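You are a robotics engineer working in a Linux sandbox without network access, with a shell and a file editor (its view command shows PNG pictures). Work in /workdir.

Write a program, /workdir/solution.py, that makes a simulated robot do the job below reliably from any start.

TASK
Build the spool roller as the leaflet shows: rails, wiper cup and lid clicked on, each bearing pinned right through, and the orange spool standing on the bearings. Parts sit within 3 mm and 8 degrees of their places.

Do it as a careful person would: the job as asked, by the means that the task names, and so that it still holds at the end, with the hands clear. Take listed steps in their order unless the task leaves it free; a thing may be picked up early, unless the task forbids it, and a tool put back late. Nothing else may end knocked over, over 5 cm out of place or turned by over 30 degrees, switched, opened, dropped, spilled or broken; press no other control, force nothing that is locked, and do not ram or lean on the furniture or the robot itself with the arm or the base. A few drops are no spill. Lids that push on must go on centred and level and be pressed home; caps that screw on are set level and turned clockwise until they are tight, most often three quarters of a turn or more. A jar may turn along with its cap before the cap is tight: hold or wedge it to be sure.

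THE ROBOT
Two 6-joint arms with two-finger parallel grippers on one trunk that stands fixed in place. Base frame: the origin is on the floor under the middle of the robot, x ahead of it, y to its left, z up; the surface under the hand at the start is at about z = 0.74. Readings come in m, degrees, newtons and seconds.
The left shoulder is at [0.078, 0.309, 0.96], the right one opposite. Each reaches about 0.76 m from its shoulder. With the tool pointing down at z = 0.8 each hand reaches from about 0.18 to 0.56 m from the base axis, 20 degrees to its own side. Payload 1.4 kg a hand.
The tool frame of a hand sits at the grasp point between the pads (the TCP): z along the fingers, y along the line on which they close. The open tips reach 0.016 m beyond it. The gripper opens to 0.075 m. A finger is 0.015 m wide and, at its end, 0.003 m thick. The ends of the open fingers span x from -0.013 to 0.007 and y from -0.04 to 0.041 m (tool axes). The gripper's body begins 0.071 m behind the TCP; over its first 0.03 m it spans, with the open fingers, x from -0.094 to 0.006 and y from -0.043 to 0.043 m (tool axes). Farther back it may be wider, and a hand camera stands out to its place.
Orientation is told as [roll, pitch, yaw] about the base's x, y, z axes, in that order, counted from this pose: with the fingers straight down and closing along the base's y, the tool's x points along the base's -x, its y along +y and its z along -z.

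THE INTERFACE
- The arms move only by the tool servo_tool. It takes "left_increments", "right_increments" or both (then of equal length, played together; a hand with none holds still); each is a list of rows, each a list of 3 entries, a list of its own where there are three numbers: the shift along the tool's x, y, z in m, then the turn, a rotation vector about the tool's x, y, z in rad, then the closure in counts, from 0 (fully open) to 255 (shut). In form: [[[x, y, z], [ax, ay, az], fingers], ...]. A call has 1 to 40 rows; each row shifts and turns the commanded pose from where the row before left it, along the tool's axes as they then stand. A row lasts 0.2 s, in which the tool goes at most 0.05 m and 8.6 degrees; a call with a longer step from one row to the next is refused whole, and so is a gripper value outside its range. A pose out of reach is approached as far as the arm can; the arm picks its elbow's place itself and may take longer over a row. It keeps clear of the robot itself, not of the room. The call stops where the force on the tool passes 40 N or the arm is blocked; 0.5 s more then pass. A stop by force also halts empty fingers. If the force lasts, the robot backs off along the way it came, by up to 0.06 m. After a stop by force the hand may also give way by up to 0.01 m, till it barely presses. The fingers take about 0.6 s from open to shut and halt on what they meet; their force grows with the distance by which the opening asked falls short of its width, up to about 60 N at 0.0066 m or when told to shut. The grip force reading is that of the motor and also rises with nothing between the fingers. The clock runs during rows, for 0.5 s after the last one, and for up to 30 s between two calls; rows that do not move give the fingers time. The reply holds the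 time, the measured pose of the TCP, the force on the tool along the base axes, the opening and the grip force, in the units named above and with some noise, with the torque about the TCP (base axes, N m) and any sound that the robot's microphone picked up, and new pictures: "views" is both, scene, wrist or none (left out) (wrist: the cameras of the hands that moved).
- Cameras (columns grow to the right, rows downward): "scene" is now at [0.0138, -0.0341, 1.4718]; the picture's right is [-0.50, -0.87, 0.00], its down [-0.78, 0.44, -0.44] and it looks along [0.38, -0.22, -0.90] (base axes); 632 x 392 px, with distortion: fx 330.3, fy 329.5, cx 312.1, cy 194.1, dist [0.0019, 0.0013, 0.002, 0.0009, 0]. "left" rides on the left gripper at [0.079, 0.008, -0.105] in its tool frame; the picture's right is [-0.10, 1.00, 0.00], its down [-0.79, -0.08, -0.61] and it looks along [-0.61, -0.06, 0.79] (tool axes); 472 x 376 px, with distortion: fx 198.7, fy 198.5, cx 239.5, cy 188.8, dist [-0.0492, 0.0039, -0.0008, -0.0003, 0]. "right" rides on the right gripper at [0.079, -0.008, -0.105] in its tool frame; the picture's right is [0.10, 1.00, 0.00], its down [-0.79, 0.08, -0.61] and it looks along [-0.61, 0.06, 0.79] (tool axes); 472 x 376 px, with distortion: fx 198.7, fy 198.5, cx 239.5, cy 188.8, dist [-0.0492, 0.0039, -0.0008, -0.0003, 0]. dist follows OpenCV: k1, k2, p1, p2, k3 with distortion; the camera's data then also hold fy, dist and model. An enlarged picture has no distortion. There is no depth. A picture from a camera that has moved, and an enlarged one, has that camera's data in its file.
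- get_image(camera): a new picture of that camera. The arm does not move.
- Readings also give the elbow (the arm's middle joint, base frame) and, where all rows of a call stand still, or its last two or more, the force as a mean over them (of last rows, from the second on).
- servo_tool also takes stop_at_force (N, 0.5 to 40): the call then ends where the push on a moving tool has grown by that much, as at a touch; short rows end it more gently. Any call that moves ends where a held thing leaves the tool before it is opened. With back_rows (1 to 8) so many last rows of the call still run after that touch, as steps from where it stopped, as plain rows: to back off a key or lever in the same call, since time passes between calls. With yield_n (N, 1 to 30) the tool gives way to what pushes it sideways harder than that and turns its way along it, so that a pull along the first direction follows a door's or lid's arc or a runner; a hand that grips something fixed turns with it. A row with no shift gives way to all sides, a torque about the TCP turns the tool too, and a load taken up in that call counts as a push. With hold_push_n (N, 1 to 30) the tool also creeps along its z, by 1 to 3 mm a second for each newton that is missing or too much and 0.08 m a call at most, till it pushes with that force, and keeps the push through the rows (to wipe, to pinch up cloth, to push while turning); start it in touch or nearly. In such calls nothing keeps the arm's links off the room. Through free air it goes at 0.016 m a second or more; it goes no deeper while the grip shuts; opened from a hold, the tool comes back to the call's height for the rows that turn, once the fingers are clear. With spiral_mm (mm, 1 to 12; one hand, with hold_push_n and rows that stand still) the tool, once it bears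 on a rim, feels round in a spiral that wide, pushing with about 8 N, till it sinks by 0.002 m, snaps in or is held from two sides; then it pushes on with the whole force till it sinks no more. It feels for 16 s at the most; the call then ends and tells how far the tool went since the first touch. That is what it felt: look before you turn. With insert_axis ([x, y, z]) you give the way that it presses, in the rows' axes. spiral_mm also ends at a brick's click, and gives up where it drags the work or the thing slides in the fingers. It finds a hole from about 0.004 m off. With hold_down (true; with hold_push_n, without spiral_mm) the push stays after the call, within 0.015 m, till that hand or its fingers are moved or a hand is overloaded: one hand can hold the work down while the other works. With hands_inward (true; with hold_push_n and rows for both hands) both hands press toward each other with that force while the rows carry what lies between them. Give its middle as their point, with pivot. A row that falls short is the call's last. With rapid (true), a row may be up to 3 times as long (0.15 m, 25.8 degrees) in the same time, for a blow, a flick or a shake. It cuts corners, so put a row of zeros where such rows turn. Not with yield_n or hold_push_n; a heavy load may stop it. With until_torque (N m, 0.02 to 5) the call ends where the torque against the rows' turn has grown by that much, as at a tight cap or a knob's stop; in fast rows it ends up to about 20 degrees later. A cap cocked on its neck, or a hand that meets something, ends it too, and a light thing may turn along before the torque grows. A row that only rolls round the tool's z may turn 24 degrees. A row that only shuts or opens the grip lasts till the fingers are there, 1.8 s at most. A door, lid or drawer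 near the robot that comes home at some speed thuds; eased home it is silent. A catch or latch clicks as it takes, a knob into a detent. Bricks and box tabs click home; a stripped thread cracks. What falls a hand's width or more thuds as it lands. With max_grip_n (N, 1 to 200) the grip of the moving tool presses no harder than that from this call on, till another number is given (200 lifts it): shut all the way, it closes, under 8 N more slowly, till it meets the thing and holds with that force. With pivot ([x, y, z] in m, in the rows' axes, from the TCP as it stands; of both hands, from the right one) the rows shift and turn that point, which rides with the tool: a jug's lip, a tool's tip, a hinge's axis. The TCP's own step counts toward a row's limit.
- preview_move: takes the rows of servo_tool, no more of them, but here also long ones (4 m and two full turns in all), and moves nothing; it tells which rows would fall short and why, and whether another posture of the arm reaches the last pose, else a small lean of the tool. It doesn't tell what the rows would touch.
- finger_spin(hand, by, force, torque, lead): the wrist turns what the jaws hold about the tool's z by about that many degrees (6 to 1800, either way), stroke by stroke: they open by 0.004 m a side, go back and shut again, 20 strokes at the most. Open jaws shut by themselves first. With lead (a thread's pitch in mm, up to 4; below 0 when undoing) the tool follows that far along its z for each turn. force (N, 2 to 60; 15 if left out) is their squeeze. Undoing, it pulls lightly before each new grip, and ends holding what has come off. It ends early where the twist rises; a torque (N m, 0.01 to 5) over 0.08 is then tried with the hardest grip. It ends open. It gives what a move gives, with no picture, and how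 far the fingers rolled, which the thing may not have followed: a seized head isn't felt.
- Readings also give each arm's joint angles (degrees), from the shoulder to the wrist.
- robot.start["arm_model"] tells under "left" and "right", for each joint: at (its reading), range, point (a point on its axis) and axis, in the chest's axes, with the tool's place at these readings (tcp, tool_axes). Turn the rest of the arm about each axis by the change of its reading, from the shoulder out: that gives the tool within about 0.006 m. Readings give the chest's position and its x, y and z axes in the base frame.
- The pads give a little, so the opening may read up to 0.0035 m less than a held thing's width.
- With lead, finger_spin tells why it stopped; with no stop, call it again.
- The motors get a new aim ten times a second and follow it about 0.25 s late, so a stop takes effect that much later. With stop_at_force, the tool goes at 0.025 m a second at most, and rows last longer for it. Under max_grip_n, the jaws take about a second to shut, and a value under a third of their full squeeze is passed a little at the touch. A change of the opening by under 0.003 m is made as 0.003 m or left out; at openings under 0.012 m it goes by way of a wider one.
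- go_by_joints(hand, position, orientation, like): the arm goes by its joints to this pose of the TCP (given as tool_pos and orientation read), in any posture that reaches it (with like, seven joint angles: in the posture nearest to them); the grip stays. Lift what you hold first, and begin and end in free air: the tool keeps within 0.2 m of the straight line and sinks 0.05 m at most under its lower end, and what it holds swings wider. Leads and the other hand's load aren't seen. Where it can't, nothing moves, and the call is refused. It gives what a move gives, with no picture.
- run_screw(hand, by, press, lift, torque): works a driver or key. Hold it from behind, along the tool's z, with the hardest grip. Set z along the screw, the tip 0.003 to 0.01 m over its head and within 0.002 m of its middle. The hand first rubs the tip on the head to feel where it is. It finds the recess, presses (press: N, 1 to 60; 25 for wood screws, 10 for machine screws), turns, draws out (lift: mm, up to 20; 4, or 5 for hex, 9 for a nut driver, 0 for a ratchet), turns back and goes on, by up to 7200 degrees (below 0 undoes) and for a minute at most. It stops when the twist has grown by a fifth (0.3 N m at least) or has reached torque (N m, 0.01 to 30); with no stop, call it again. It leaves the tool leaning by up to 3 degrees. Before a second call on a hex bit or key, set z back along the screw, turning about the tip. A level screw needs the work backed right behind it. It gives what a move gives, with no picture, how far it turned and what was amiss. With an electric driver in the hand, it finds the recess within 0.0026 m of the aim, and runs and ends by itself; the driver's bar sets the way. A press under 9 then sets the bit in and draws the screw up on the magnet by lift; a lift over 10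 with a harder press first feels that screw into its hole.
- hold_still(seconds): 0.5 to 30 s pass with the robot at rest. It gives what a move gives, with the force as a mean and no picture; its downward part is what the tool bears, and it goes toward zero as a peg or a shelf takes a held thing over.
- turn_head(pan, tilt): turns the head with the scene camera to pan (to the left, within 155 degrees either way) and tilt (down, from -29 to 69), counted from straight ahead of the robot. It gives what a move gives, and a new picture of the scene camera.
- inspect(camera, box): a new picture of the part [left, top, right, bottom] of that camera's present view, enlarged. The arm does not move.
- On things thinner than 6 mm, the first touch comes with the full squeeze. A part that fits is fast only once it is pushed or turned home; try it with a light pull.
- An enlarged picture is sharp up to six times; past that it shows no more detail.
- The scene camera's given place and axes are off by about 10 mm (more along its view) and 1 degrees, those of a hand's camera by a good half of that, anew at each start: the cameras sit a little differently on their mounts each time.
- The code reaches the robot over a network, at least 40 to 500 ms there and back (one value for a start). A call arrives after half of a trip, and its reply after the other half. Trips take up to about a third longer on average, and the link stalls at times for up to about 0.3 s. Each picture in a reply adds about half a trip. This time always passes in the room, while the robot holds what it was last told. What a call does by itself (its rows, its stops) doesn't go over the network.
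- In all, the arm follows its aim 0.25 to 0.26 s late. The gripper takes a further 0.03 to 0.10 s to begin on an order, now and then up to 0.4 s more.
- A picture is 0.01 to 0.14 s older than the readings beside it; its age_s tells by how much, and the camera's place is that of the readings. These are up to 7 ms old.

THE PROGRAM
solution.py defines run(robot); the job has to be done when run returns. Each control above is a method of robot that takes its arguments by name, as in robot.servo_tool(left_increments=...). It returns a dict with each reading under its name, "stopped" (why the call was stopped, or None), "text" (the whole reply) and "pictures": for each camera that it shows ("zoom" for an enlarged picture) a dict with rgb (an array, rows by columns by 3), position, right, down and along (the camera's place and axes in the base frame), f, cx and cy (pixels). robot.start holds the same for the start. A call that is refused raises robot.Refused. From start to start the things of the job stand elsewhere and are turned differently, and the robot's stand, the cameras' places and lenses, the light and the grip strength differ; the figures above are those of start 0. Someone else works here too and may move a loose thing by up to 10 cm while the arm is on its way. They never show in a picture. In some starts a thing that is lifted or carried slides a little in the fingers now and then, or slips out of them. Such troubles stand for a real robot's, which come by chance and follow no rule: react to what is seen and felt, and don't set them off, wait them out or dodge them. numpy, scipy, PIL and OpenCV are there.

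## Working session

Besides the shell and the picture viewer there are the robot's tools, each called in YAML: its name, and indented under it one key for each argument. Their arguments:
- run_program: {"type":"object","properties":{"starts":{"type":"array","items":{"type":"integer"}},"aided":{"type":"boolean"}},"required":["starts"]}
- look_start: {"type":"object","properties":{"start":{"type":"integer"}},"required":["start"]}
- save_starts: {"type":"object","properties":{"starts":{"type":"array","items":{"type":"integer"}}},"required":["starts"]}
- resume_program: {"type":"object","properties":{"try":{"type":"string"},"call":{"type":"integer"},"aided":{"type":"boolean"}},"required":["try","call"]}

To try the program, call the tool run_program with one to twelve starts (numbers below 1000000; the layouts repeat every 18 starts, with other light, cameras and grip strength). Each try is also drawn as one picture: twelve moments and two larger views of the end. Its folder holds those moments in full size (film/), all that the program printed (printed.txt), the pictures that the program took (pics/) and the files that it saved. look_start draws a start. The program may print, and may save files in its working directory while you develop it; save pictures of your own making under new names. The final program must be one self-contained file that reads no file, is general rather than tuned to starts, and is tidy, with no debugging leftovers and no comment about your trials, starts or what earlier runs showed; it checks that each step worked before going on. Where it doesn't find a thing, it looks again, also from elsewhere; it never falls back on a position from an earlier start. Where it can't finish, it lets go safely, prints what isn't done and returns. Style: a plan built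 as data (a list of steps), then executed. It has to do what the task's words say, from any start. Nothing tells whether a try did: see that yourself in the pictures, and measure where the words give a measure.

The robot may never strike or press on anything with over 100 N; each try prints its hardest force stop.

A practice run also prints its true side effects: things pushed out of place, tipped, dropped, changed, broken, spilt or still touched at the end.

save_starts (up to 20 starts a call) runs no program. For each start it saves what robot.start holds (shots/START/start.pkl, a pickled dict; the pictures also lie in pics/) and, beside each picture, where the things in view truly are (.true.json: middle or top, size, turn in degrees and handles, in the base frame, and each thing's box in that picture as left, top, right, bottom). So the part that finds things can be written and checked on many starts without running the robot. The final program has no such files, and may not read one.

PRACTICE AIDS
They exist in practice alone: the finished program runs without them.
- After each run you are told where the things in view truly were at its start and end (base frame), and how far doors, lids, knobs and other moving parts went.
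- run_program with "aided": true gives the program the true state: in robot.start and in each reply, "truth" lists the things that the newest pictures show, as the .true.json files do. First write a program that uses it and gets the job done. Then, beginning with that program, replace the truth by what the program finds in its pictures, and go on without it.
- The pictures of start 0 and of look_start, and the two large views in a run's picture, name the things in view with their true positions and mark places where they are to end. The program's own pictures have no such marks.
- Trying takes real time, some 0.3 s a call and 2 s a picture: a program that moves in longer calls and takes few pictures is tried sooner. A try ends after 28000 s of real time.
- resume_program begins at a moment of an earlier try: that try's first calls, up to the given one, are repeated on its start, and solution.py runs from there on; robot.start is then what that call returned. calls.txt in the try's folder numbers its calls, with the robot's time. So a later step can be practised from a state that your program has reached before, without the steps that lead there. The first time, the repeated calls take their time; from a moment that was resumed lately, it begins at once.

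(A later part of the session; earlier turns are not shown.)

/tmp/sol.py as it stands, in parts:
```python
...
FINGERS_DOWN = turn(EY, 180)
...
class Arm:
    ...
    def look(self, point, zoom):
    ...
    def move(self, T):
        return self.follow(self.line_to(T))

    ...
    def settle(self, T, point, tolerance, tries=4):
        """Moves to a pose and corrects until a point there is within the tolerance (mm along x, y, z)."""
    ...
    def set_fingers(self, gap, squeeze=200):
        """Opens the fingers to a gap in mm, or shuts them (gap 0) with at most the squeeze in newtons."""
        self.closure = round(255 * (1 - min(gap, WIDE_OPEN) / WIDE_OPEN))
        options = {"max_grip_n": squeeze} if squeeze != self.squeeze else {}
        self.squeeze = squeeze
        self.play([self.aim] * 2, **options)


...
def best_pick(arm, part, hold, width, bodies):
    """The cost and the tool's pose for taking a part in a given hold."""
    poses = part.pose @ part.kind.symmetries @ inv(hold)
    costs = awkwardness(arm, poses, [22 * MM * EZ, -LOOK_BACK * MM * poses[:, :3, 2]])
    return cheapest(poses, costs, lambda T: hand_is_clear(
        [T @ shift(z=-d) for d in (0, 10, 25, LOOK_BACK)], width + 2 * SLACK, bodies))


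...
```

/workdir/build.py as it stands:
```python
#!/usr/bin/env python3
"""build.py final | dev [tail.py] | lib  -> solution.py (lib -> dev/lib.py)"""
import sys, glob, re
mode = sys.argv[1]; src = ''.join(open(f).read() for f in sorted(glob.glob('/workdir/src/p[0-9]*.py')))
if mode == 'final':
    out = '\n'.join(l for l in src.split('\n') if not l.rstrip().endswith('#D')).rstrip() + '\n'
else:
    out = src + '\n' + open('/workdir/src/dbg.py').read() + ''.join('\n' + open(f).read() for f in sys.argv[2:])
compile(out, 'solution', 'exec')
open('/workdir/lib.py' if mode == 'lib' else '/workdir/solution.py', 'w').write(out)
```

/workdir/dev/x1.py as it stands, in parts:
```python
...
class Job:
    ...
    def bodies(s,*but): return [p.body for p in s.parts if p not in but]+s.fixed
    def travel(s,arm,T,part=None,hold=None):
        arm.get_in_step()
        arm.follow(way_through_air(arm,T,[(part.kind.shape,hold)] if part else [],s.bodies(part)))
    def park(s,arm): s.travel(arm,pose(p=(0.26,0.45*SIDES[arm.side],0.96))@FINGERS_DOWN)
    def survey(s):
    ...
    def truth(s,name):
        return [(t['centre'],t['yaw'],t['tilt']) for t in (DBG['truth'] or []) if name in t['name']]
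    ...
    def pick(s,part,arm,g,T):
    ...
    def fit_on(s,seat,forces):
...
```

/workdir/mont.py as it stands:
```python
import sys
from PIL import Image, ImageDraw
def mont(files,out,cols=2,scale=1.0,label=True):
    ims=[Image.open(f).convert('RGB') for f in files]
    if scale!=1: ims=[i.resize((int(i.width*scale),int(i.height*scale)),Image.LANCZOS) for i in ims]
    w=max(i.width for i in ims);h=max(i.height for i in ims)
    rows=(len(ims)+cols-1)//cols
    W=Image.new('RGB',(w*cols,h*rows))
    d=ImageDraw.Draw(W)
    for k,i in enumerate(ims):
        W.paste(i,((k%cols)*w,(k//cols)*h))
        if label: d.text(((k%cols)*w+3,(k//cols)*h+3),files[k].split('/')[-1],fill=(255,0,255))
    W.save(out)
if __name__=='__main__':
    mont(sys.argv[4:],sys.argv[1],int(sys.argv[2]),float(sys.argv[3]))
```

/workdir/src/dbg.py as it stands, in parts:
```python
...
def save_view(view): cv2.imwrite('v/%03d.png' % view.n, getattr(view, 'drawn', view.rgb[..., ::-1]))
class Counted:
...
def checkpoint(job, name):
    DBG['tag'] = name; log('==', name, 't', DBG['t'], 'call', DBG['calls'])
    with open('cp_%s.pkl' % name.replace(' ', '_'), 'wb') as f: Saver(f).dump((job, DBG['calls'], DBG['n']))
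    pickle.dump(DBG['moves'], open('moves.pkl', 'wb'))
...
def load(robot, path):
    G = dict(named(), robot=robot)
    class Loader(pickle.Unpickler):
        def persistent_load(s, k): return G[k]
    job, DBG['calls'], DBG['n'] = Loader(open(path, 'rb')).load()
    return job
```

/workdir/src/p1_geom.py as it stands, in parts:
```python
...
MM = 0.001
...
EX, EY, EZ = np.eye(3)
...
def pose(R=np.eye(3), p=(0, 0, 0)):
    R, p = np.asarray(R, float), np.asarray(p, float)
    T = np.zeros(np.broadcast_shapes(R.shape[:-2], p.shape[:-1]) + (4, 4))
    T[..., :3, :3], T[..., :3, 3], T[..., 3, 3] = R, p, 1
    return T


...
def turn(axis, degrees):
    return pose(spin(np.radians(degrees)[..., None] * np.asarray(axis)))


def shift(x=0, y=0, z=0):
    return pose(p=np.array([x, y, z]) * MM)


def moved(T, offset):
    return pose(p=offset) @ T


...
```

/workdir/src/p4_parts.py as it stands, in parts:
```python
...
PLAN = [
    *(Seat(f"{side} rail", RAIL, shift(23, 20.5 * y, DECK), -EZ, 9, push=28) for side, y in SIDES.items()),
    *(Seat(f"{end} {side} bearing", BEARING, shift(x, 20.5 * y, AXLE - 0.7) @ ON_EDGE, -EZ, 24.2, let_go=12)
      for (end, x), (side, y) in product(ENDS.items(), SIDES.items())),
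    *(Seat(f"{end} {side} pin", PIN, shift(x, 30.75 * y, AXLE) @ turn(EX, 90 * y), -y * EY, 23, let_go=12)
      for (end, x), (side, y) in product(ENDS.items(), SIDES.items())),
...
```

run_program:
  starts: [14]
  aided: true

```text
start 14: the program ran to its end; ended at 510 s after 326 calls; force stops 0; side effects: sr rail1 on the floor; picture: runs/022_start14/film.png
truly, at the start (base frame, m): ball bearing middle [0.335, 0.19, 0.758], turned 0.0 degrees; white axle pin middle [0.353, 0.26, 0.759], turned 0.0 degrees; ball bearing middle [0.399, 0.19, 0.758], turned 0.0 degrees; white axle pin middle [0.401, 0.26, 0.759], turned 180.0 degrees; ball bearing middle [0.463, 0.19, 0.758], turned 0.0 degrees; white axle pin middle [0.449, 0.26, 0.759], turned 180.0 degrees; ball bearing middle [0.527, 0.19, 0.758], turned 0.0 degrees; white axle pin middle [0.497, 0.26, 0.759], turned 0.0 degrees; yellow felt plug middle [0.333, 0.131, 0.753], turned 61.0 degrees; orange filament spool middle [0.445, -0.2, 0.816], turned -85.0 degrees; blue rail middle [0.45, -0.033, 0.758], turned -84.0 degrees; blue rail middle [0.444, -0.102, 0.758], turned -99.0 degrees; green wiper cup middle [0.279, 0.158, 0.754], turned 68.0 degrees; green wiper lid middle [0.325, -0.082, 0.752], turned -90.0 degrees; blue whistle middle [0.357, 0.513, 0.748], turned -10.0 degrees; roller base middle [0.432, 0.04, 0.75], turned -90.0 degrees
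truly, at the end (base frame, m): ball bearing middle [0.492, 0.02, 0.767], turned 0.0 degrees; white axle pin middle [0.353, 0.26, 0.759], turned 0.0 degrees; ball bearing middle [0.496, 0.059, 0.778], turned -1.0 degrees; white axle pin middle [0.401, 0.26, 0.759], turned 180.0 degrees; ball bearing middle [0.414, 0.058, 0.778], turned 179.0 degrees; white axle pin middle [0.449, 0.26, 0.759], turned 180.0 degrees; ball bearing middle [0.412, 0.018, 0.767], turned 0.0 degrees; white axle pin middle [0.497, 0.26, 0.759], turned 0.0 degrees; yellow felt plug middle [0.333, 0.131, 0.753], turned 61.0 degrees; orange filament spool middle [0.447, -0.278, 0.776], turned 92.0 degrees; blue rail middle [0.455, 0.059, 0.77], turned -90.0 degrees; blue rail middle [0.58, -0.436, 0.018], turned -89.0 degrees; green wiper cup middle [0.268, 0.078, 0.754], turned 68.0 degrees; green wiper lid middle [0.326, -0.083, 0.752], turned -90.0 degrees; roller base middle [0.432, 0.038, 0.75], turned -90.0 degrees; blue whistle middle [0.357, 0.513, 0.748], turned -10.0 degrees
```

```bash
cd /workdir; grep -v "bold\|  mat \|learn\|settle\|way rise" runs/022_start14/log.txt | cut -c1-150 > /tmp/l; awk '/== wiper cup/,/== left rail/' /tmp/l | grep "view\|^in\|^F\|!!\|truth\|Trou\|eased"; awk '/== spool/,/== end/' /tmp/l; ls runs/022_start14/v/*.png | sed -n '9,13p' | tr '\n' ' '
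```

```text
  view 9 left wiper cup t 68.6 call 26
  view 10 right wiper cup t 90.4 call 38
  view 11 right wiper lid t 127.0 call 49
  view 12 left wiper lid t 141.7 call 56
  view 13 left wiper cup t 179.1 call 68
  view 14 left wiper cup t 195.2 call 79
  view 15 left wiper cup t 198.1 call 83
in 7 off [0.79 0.29 6.96] rot [-0.13 -0.15 -0.01] F [-4.5, 3.1, 1.8] gap 0.0
in 3 off [1.02 0.13 6.88] rot [-0.2  -0.22 -0.04] F [2.3, -3.2, 3.4] gap 0.0
F 2 off [0.91 0.23 6.36] rot [-0.13 -0.14 -0.05] F [-1.5, 0.7, 6.7] gap 0.0
F 4 off [1.02 0.17 6.38] rot [-0.19 -0.22 -0.07] F [3.7, -2.0, 8.6] gap 0.0
F 6 off [0.82 0.26 6.08] rot [-0.2  -0.22  0.01] F [-2.8, 2.4, 8.5] gap 0.0
F 9 off [ 0.4  -0.2   5.89] rot [-0.26 -0.3  -0.05] F [2.9, -1.9, 12.1] gap 0.0
F 12 off [0.64 0.01 5.68] rot [-0.12 -0.28 -0.05] F [-2.0, 0.2, 13.7] gap 0.0
F 15 off [ 0.76 -0.04  5.47] rot [-0.06 -0.21 -0.1 ] F [1.1, -1.2, 17.3] gap 0.0
F 20 off [0.37 0.33 4.87] rot [-0.05 -0.21 -0.13] F [0.9, -0.6, 22.5] gap 0.0
eased off [ 0.81 -0.25  7.28] rot [-0.19 -0.22 -0.31] F [-0.2, -1.0, 0.2] gap 0.0
  view 16 left wiper cup t 211.6 call 97
truth [([0.268, 0.078, 0.754], 68.0, 0)] [([0.432, 0.04, 0.75], -90.0, 0)]
== spool t 461.1 call 291
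plan right 0.7631140080195575 tilts 4.999999999999992 19.999999999999993 cpu 0.09046006202697754
   !! 470.8 None ['heard: thud']
  view 40 right spool t 476.3 call 295
   fit match 0.28 n 477 surprise 3.8 [-3.35 -4.81 -0.    0.05  0.    0.1 ]
part at [ 441.65 -204.81  816.  ] [([0.447, -0.278, 0.776], 92.0, 168)]
gap 0.0 moved [-0.1   0.5   0.12 -0.1   0.19  0.08]
gap 0.0
  view 41 right spool t 492.9 call 307
   fit match 0.22 n 408 surprise 0.2 [-0.39  0.03 -0.05  0.06 -0.78 -0.03]
   fit match 0.61 n 333 surprise 5.2 [ 1.81  1.65  0.55  0.08 -0.05 -0.22]
  off [-0.77 -1.53 19.39] [-0.44 -0.54  0.01]
  view 42 right spool t 497.5 call 313
   fit match 0.24 n 406 surprise 0.2 [-0.42  0.01 -0.1  -0.06 -0.86  0.06]
   fit match 0.60 n 368 surprise 0.3 [-0.49  0.25  0.21  0.03  0.03  0.02]
  off [ 0.65 -0.95 14.54] [ 0.14 -0.7   0.07]
in 12 off [-2.31  0.07 10.33] rot [-0.06  0.2   0.25] F [-11.4, -9.5, -3.0] gap 0.0
in 8 off [-2.85 -0.5   2.66] rot [-0.42  0.6   0.02] F [5.4, 4.3, 1.7] gap 0.0
in 4 off [-3.48 -1.03 -0.58] rot [-0.61  0.81  0.11] F [2.7, 3.0, 0.8] gap 0.0
in 0 off [-3.54 -0.76 -4.98] rot [-0.42  0.7   0.08] F [2.7, 2.0, 0.0] gap 0.0
F 1 off [-3.93 -1.1  -4.88] rot [-0.42  0.7   0.13] F [7.0, 8.1, 1.4] gap 0.0
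eased off [-5.18 -1.19 -5.89] rot [-0.41  1.    0.11] F [6.3, 5.5, 1.5] gap 0.0
  view 43 right spool t 509.5 call 326
   fit match 0.59 n 358 surprise 0.4 [ 0.37  0.05  0.38  0.03  0.   -0.08]
   fit match 0.43 n 698 surprise 21.0 [ 1.83 -2.62  0.56  8.03  0.    0.87]
truth [([0.447, -0.278, 0.776], 92.0, 168)] [([0.432, 0.038, 0.75], -90.0, 0)]
== end t 509.5 call 326
runs/022_start14/v/009.png runs/022_start14/v/010.png runs/022_start14/v/011.png runs/022_start14/v/012.png runs/022_start14/v/013.png 
```

```bash
cd /workdir; python3 mont.py /tmp/m.png 3 1.0 runs/022_start14/v/0{10,12,13}.png; awk '/== right rail/,/== far left bearing/' /tmp/l | grep -v "^in\|^F"; grep -n "way rise\|== \|!!" runs/022_start14/log.txt | awk '/== right rail/,/== end/' | cut -c1-70 | tr '\n' ';'
```

```text
== right rail t 251.3 call 131
plan right 0.36595592864788745 tilts 4.999999999999992 4.999999999999992 cpu 0.29781103134155273
  view 21 right right rail t 272.0 call 136
   fit match 0.91 n 289 surprise 0.1 [-0.06  0.77 -0.    0.03 -0.04 -0.3 ]
part at [ 443.95 -101.23  740.  ] [([0.455, 0.06, 0.77], -90.0, 0), ([0.444, -0.102, 0.758], -99.0, 0)]
gap 19.8 moved [ 0.25  0.62 -0.33 -0.01 -0.1  -0.09]
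gap 19.8
  view 22 right right rail t 290.3 call 150
   fit match 0.40 n 488 surprise 1.7 [ 0.26 -0.08  1.29 -0.02  1.4  -0.31]
   fit match 0.71 n 468 surprise 7.9 [ 0.49  3.27  0.09  0.02 -0.08  0.14]
  off [-2.87 -3.63 26.24] [-0.35  1.91  0.27]
   !! 295.0 None ['heard: snap']
  view 23 right right rail t 295.0 call 156
   fit match 0.49 n 485 surprise 16.8 [ 2.89 -0.05  4.   -0.08 -6.03  0.09]
   fit match 0.79 n 426 surprise 4.2 [ 0.19  1.23 -1.34  0.03 -0.11  0.07]
  off [-0.14  0.05 11.98] [-0.23 -4.3   0.1 ]
Traceback (most recent call last):
  File "solution.py", line 1170, in run
    try: job.fit_on(seat,[2,4,6,9,12,15,20] if seat.push else [1.5])
         ~~~~~~~~~~^^^^^^^^^^^^^^^^^^^^^^^^^^^^^^^^^^^^^^^^^^^^^^^^^
  File "solution.py", line 1143, in fit_on
    T,S,hold,d,point=s.hover(seat,part,arm,g,hold)
                     ~~~~~~~^^^^^^^^^^^^^^^^^^^^^^
  File "solution.py", line 1135, in hover
    done = self.move(T) if np.abs(change / spread(2.5, 0.8)).max() > 1 else True
           ~~~~~~~~~^^^
  File "solution.py", line 784, in move
    return self.follow(self.line_to(T))
                       ~~~~~~~~~~~~^^^
  File "solution.py", line 780, in line_to
    raise Trouble("a straight move leaves the arm's reach")
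<run_path>.Trouble: a straight move leaves the arm's reach

== far left bearing t 295.0 call 156
195:== right rail t 251.3 call 131;197:   way rise (0, 0) spare 5.5 32;198:   way rise (40, 120) spare 1.0 48;213:   way rise (0, 60) spare 1.4 28;224:   !! 295.0 None ['heard: snap'];249:== far left bearing t 295.0 call 156;251:   way rise (40, 40) spare 1.4 49;252:   !! 304.8 None ['heard: pop'];253:   way rise (0, 0) spare 10.0 25;267:   way rise (20, 20) spare 1.5 33;294:== far right bearing t 346.8 call 190;296:   way rise (0, 0) spare 10.0 1;297:   way rise (0, 0) spare 4.0 32;312:   way rise (20, 20) spare 5.5 43;339:== near left bearing t 391.0 call 224;341:   way rise (0, 0) spare 10.0 1;342:   way rise (0, 0) spare 1.0 11;357:   way rise (20, 20) spare 1.5 13;385:== near right bearing t 427.3 call 260;387:   way rise (0, 0) spare 10.0 1;388:   way rise (0, 0) spare 8.3 11;401:   way rise (40, 40) spare 6.3 21;428:== spool t 461.1 call 291;430:   way rise (0, 0) spare 10.0 35;431:   !! 470.8 None ['heard: thud'];432:   way rise (0, 0) spare 1.5 24;447:   way rise (20, 20) spare 2.9 26;475:== end t 509.5 call 326;
```

View /tmp/m.png

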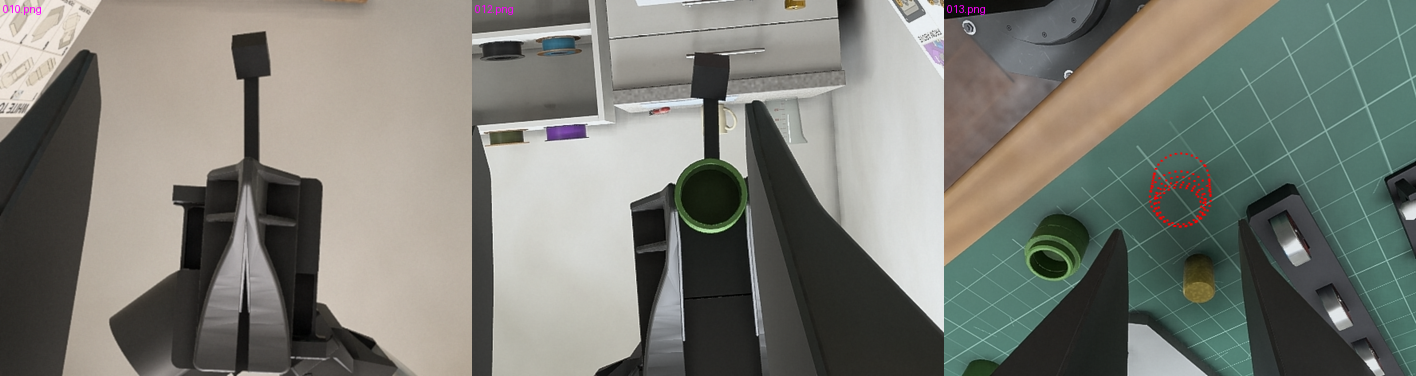

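View /workdir/runs/022_start14/film.png

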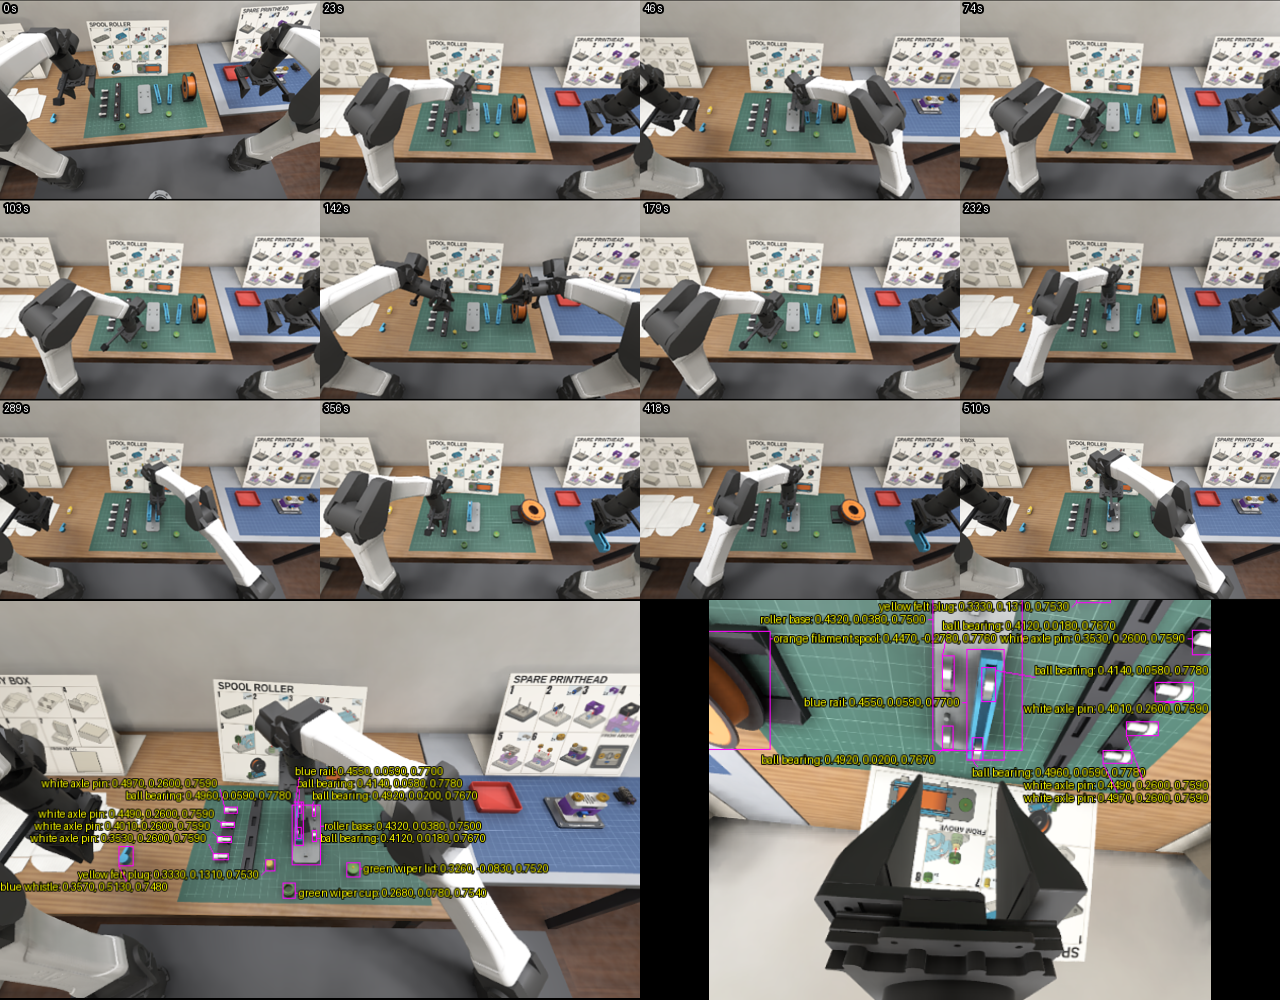

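```bash
cd /workdir
python3 mont.py /tmp/m.png 3 1.0 runs/022_start14/v/0{18,22,23}.png
```

```text
(no output)
```

View /tmp/m.png

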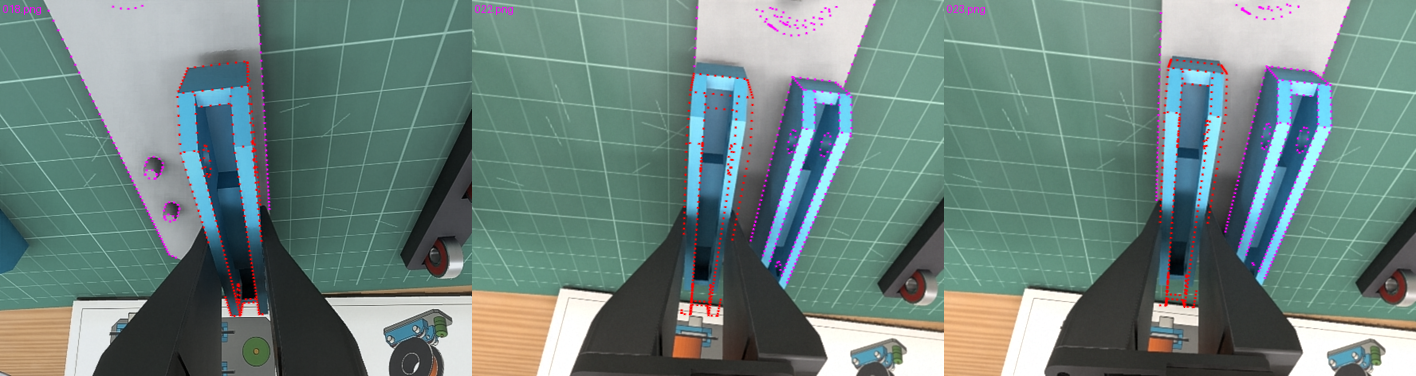

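```bash
cd /workdir; cat > dev/r.py <<'E'
def run(robot):
    robot=Counted(robot); s=job=Job(robot); job.survey()
    seat=PLAN[10]; checkpoint(s,seat.name)
    part=[p for p in s.parts if p.kind is seat.kind][0]; arm=s.arms['left']; g=part.kind.grips[0]
    c,T1=best_pick(arm,part,g.hold,g.width,s.bodies(part)); s.travel(arm,T1@shift(z=-50)); arm.look(part.middle,1.1); part.pose[:2,3]=s.truth('cup')[0][0][:2]
    c,T1=best_pick(arm,part,g.hold,g.width,s.bodies(part)); hold=s.pick(part,arm,g,T1); y=1
    U=pose(p=(0.38,0.1*y,1.0))@turn(EZ,-90*y)@turn(EY,-80)@FINGERS_DOWN
    s.travel(arm,U,part,hold); other=s.arms['right']
    s.travel(other,pose(p=(0.36,-0.12*y,0.98))@turn(EZ,90*y)@turn(EY,-55)@FINGERS_DOWN); save_view(other.look((arm.pose@hold)[:3,3],6))
    save_view(other.look((arm.pose@arm.mount)[:3,3],3))
    s.park(other); s.travel(arm,moved(T1,20*MM*EZ),part,hold); arm.settle(T1,T1[:3,3],1,2); arm.set_fingers(45); arm.move(arm.pose@shift(z=-40))
    job.fit_on(seat,[2,4,6,9,12,15,20])
E
python3 build.py dev dev/x1.py dev/r.py
```

```text
(no output)
```

run_program:
  starts: [14]
  aided: true

```text
start 14: the program ran to its end; ended at 141 s after 75 calls; force stops 0; side effects: none; picture: runs/023_start14/film.png
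truly, at the start (base frame, m): ball bearing middle [0.335, 0.19, 0.758], turned 0.0 degrees; white axle pin middle [0.353, 0.26, 0.759], turned 0.0 degrees; ball bearing middle [0.399, 0.19, 0.758], turned 0.0 degrees; white axle pin middle [0.401, 0.26, 0.759], turned 180.0 degrees; ball bearing middle [0.463, 0.19, 0.758], turned 0.0 degrees; white axle pin middle [0.449, 0.26, 0.759], turned 180.0 degrees; ball bearing middle [0.527, 0.19, 0.758], turned 0.0 degrees; white axle pin middle [0.497, 0.26, 0.759], turned 0.0 degrees; yellow felt plug middle [0.333, 0.131, 0.753], turned 61.0 degrees; orange filament spool middle [0.445, -0.2, 0.816], turned -85.0 degrees; blue rail middle [0.45, -0.033, 0.758], turned -84.0 degrees; blue rail middle [0.444, -0.102, 0.758], turned -99.0 degrees; green wiper cup middle [0.279, 0.158, 0.754], turned 68.0 degrees; green wiper lid middle [0.325, -0.082, 0.752], turned -90.0 degrees; blue whistle middle [0.357, 0.513, 0.748], turned -10.0 degrees; roller base middle [0.432, 0.04, 0.75], turned -90.0 degrees
truly, at the end (base frame, m): ball bearing middle [0.335, 0.19, 0.758], turned 0.0 degrees; white axle pin middle [0.353, 0.26, 0.759], turned 0.0 degrees; ball bearing middle [0.399, 0.19, 0.758], turned 0.0 degrees; white axle pin middle [0.401, 0.26, 0.759], turned 180.0 degrees; ball bearing middle [0.463, 0.19, 0.758], turned 0.0 degrees; white axle pin middle [0.449, 0.26, 0.759], turned 180.0 degrees; ball bearing middle [0.527, 0.19, 0.758], turned 0.0 degrees; white axle pin middle [0.497, 0.26, 0.759], turned 0.0 degrees; yellow felt plug middle [0.333, 0.131, 0.753], turned 61.0 degrees; orange filament spool middle [0.445, -0.2, 0.816], turned -85.0 degrees; blue rail middle [0.45, -0.033, 0.758], turned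 -84.0 degrees; blue rail middle [0.444, -0.102, 0.758], turned -99.0 degrees; green wiper cup middle [0.371, 0.033, 0.771], turned 55.0 degrees; green wiper lid middle [0.325, -0.082, 0.752], turned -90.0 degrees; roller base middle [0.432, 0.04, 0.75], turned -90.0 degrees; leaflet middle [0.693, 0.094, 0.873], turned -95.0 degrees
```

```bash
cd /workdir; grep -v "bold\|  mat \|learn\|settle\|way rise" runs/023_start14/log.txt | cut -c1-150 | awk '/== wiper cup/,/== left rail/' | grep "view\|^in\|^F\|!!\|truth\|Trou\|eased"; python3 mont.py /tmp/m.png 3 1.0 runs/023_start14/v/0{11,12,13}.png;  python3 - <<'E'
import json,glob
for n in range(18):
    T={}
    for f in glob.glob(f'/workdir/shots/{n}/pics/*.true.json'):
        d=json.load(open(f)); d=d if isinstance(d,list) else d.get('things',d)
        for t in d: T[(t['name'],tuple(t['centre']))]=t
    print(n,[(t['name'].split()[-1],t.get('yaw')) for t in T.values() if any(w in t['name'] for w in ('cup','lid','plug'))],end=' ')
E
```

```text
  view 9 left wiper cup t 67.0 call 24
  view 10 left wiper cup t 70.0 call 28
  view 11 right wiper cup t 91.2 call 39
  view 12 right wiper cup t 91.2 call 40
  view 13 left wiper cup t 111.1 call 50
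  view 14 left wiper cup t 125.7 call 59
  view 15 left wiper cup t 127.8 call 62
in 7 off [ 1.18 -0.92 10.49] rot [-0.08 -0.03  0.12] F [5.7, -4.6, 2.7] gap 29.1
in 3 off [ 1.05 -0.88 10.09] rot [-0.08 -0.03  0.17] F [3.9, -2.2, 4.4] gap 29.1
F 2 off [ 0.9  -0.75  9.6 ] rot [-0.14 -0.11  0.12] F [0.8, 0.2, 7.0] gap 29.1
F 4 off [ 0.83 -0.72  9.51] rot [-0.21 -0.18  0.16] F [-0.8, 0.6, 9.1] gap 29.1
F 6 off [ 0.84 -0.74  9.32] rot [-0.27 -0.26  0.18] F [2.4, -2.0, 11.3] gap 29.1
F 9 off [ 0.99 -0.34  8.92] rot [-0.13 -0.25  0.08] F [-0.5, 0.1, 12.8] gap 29.1
F 12 off [ 0.91 -0.35  8.62] rot [-0.13 -0.25  0.15] F [1.6, -0.7, 16.6] gap 29.1
F 15 off [ 0.98 -0.32  8.53] rot [-0.05 -0.31  0.12] F [0.0, -0.5, 19.6] gap 29.1
F 20 off [ 0.72 -0.5   8.02] rot [-0.13 -0.25  0.09] F [0.8, -0.6, 24.9] gap 29.1
eased off [ 0.98 -0.74 10.82] rot [-0.13 -0.25  0.11] F [3.2, -1.9, 0.6] gap 29.1
  view 16 left wiper cup t 140.6 call 75
truth [([0.371, 0.033, 0.771], 55.0, 26)] [([0.432, 0.04, 0.75], -90.0, 0)]
0 [('plug', 147.0), ('cup', -105.0), ('lid', -178.0)] 1 [('plug', 156.0), ('cup', -14.0), ('lid', -29.0), ('wing', None)] 2 [('plug', 33.0), ('cup', -29.0), ('lid', 180.0)] 3 [('plug', 140.0), ('cup', 82.0), ('lid', 1.0)] 4 [('plug', -63.0), ('cup', -120.0), ('lid', -90.0)] 5 [('plug', -69.0), ('cup', 17.0), ('lid', -1.0)] 6 [('plug', 133.0), ('cup', 55.0), ('lid', -58.0)] 7 [('plug', -112.0), ('cup', 102.0), ('lid', -22.0)] 8 [('plug', -152.0), ('cup', 143.0), ('lid', 132.0)] 9 [('plug', 53.0), ('cup', 158.0), ('lid', 15.0)] 10 [('plug', 106.0), ('cup', -105.0), ('lid', 36.0)] 11 [('plug', 3.0), ('cup', -27.0), ('lid', -36.0)] 12 [('plug', 57.0), ('cup', -118.0), ('lid', 99.0), ('wing', None)] 13 [('plug', 1.0), ('cup', -118.0), ('lid', -61.0), ('wing', None)] 14 [('plug', 61.0),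 ('cup', 68.0), ('lid', -90.0)] 15 [('plug', -177.0), ('cup', 50.0), ('lid', 39.0)] 16 [('plug', 27.0), ('cup', -122.0), ('lid', 88.0)] 17 [('plug', -84.0), ('cup', 33.0), ('lid', 136.0)] 
```

View /tmp/m.png

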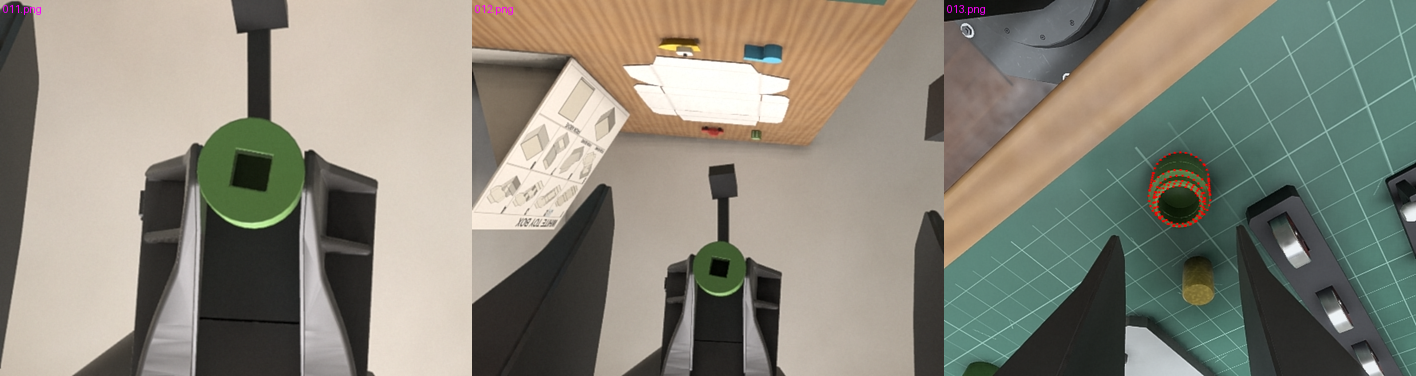

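```bash
cd /workdir && ls && wc -l src/*.py dev/*.py && cat build.py
```

```text
build.py
dev
lib.py
mont.py
pics
runs
shots
solution.py
src
start0
v
   56 src/dbg.py
  272 src/p1_geom.py
  277 src/p2_vision.py
  270 src/p3_arm.py
   90 src/p4_parts.py
   91 src/p6_reach.py
   59 dev/dims.py
   94 dev/eng.py
   88 dev/ex.py
   20 dev/meas.py
   16 dev/plot.py
   12 dev/r.py
   58 dev/r_pin.py
   77 dev/vis.py
   98 dev/x1.py
 1578 total
#!/usr/bin/env python3
"""build.py final | dev [tail.py] | lib  -> solution.py (lib -> dev/lib.py)"""
import sys, glob, re
mode = sys.argv[1]; src = ''.join(open(f).read() for f in sorted(glob.glob('/workdir/src/p[0-9]*.py')))
if mode == 'final':
    out = '\n'.join(l for l in src.split('\n') if not l.rstrip().endswith('#D')).rstrip() + '\n'
else:
    out = src + '\n' + open('/workdir/src/dbg.py').read() + ''.join('\n' + open(f).read() for f in sys.argv[2:])
compile(out, 'solution', 'exec')
open('/workdir/lib.py' if mode == 'lib' else '/workdir/solution.py', 'w').write(out)
```

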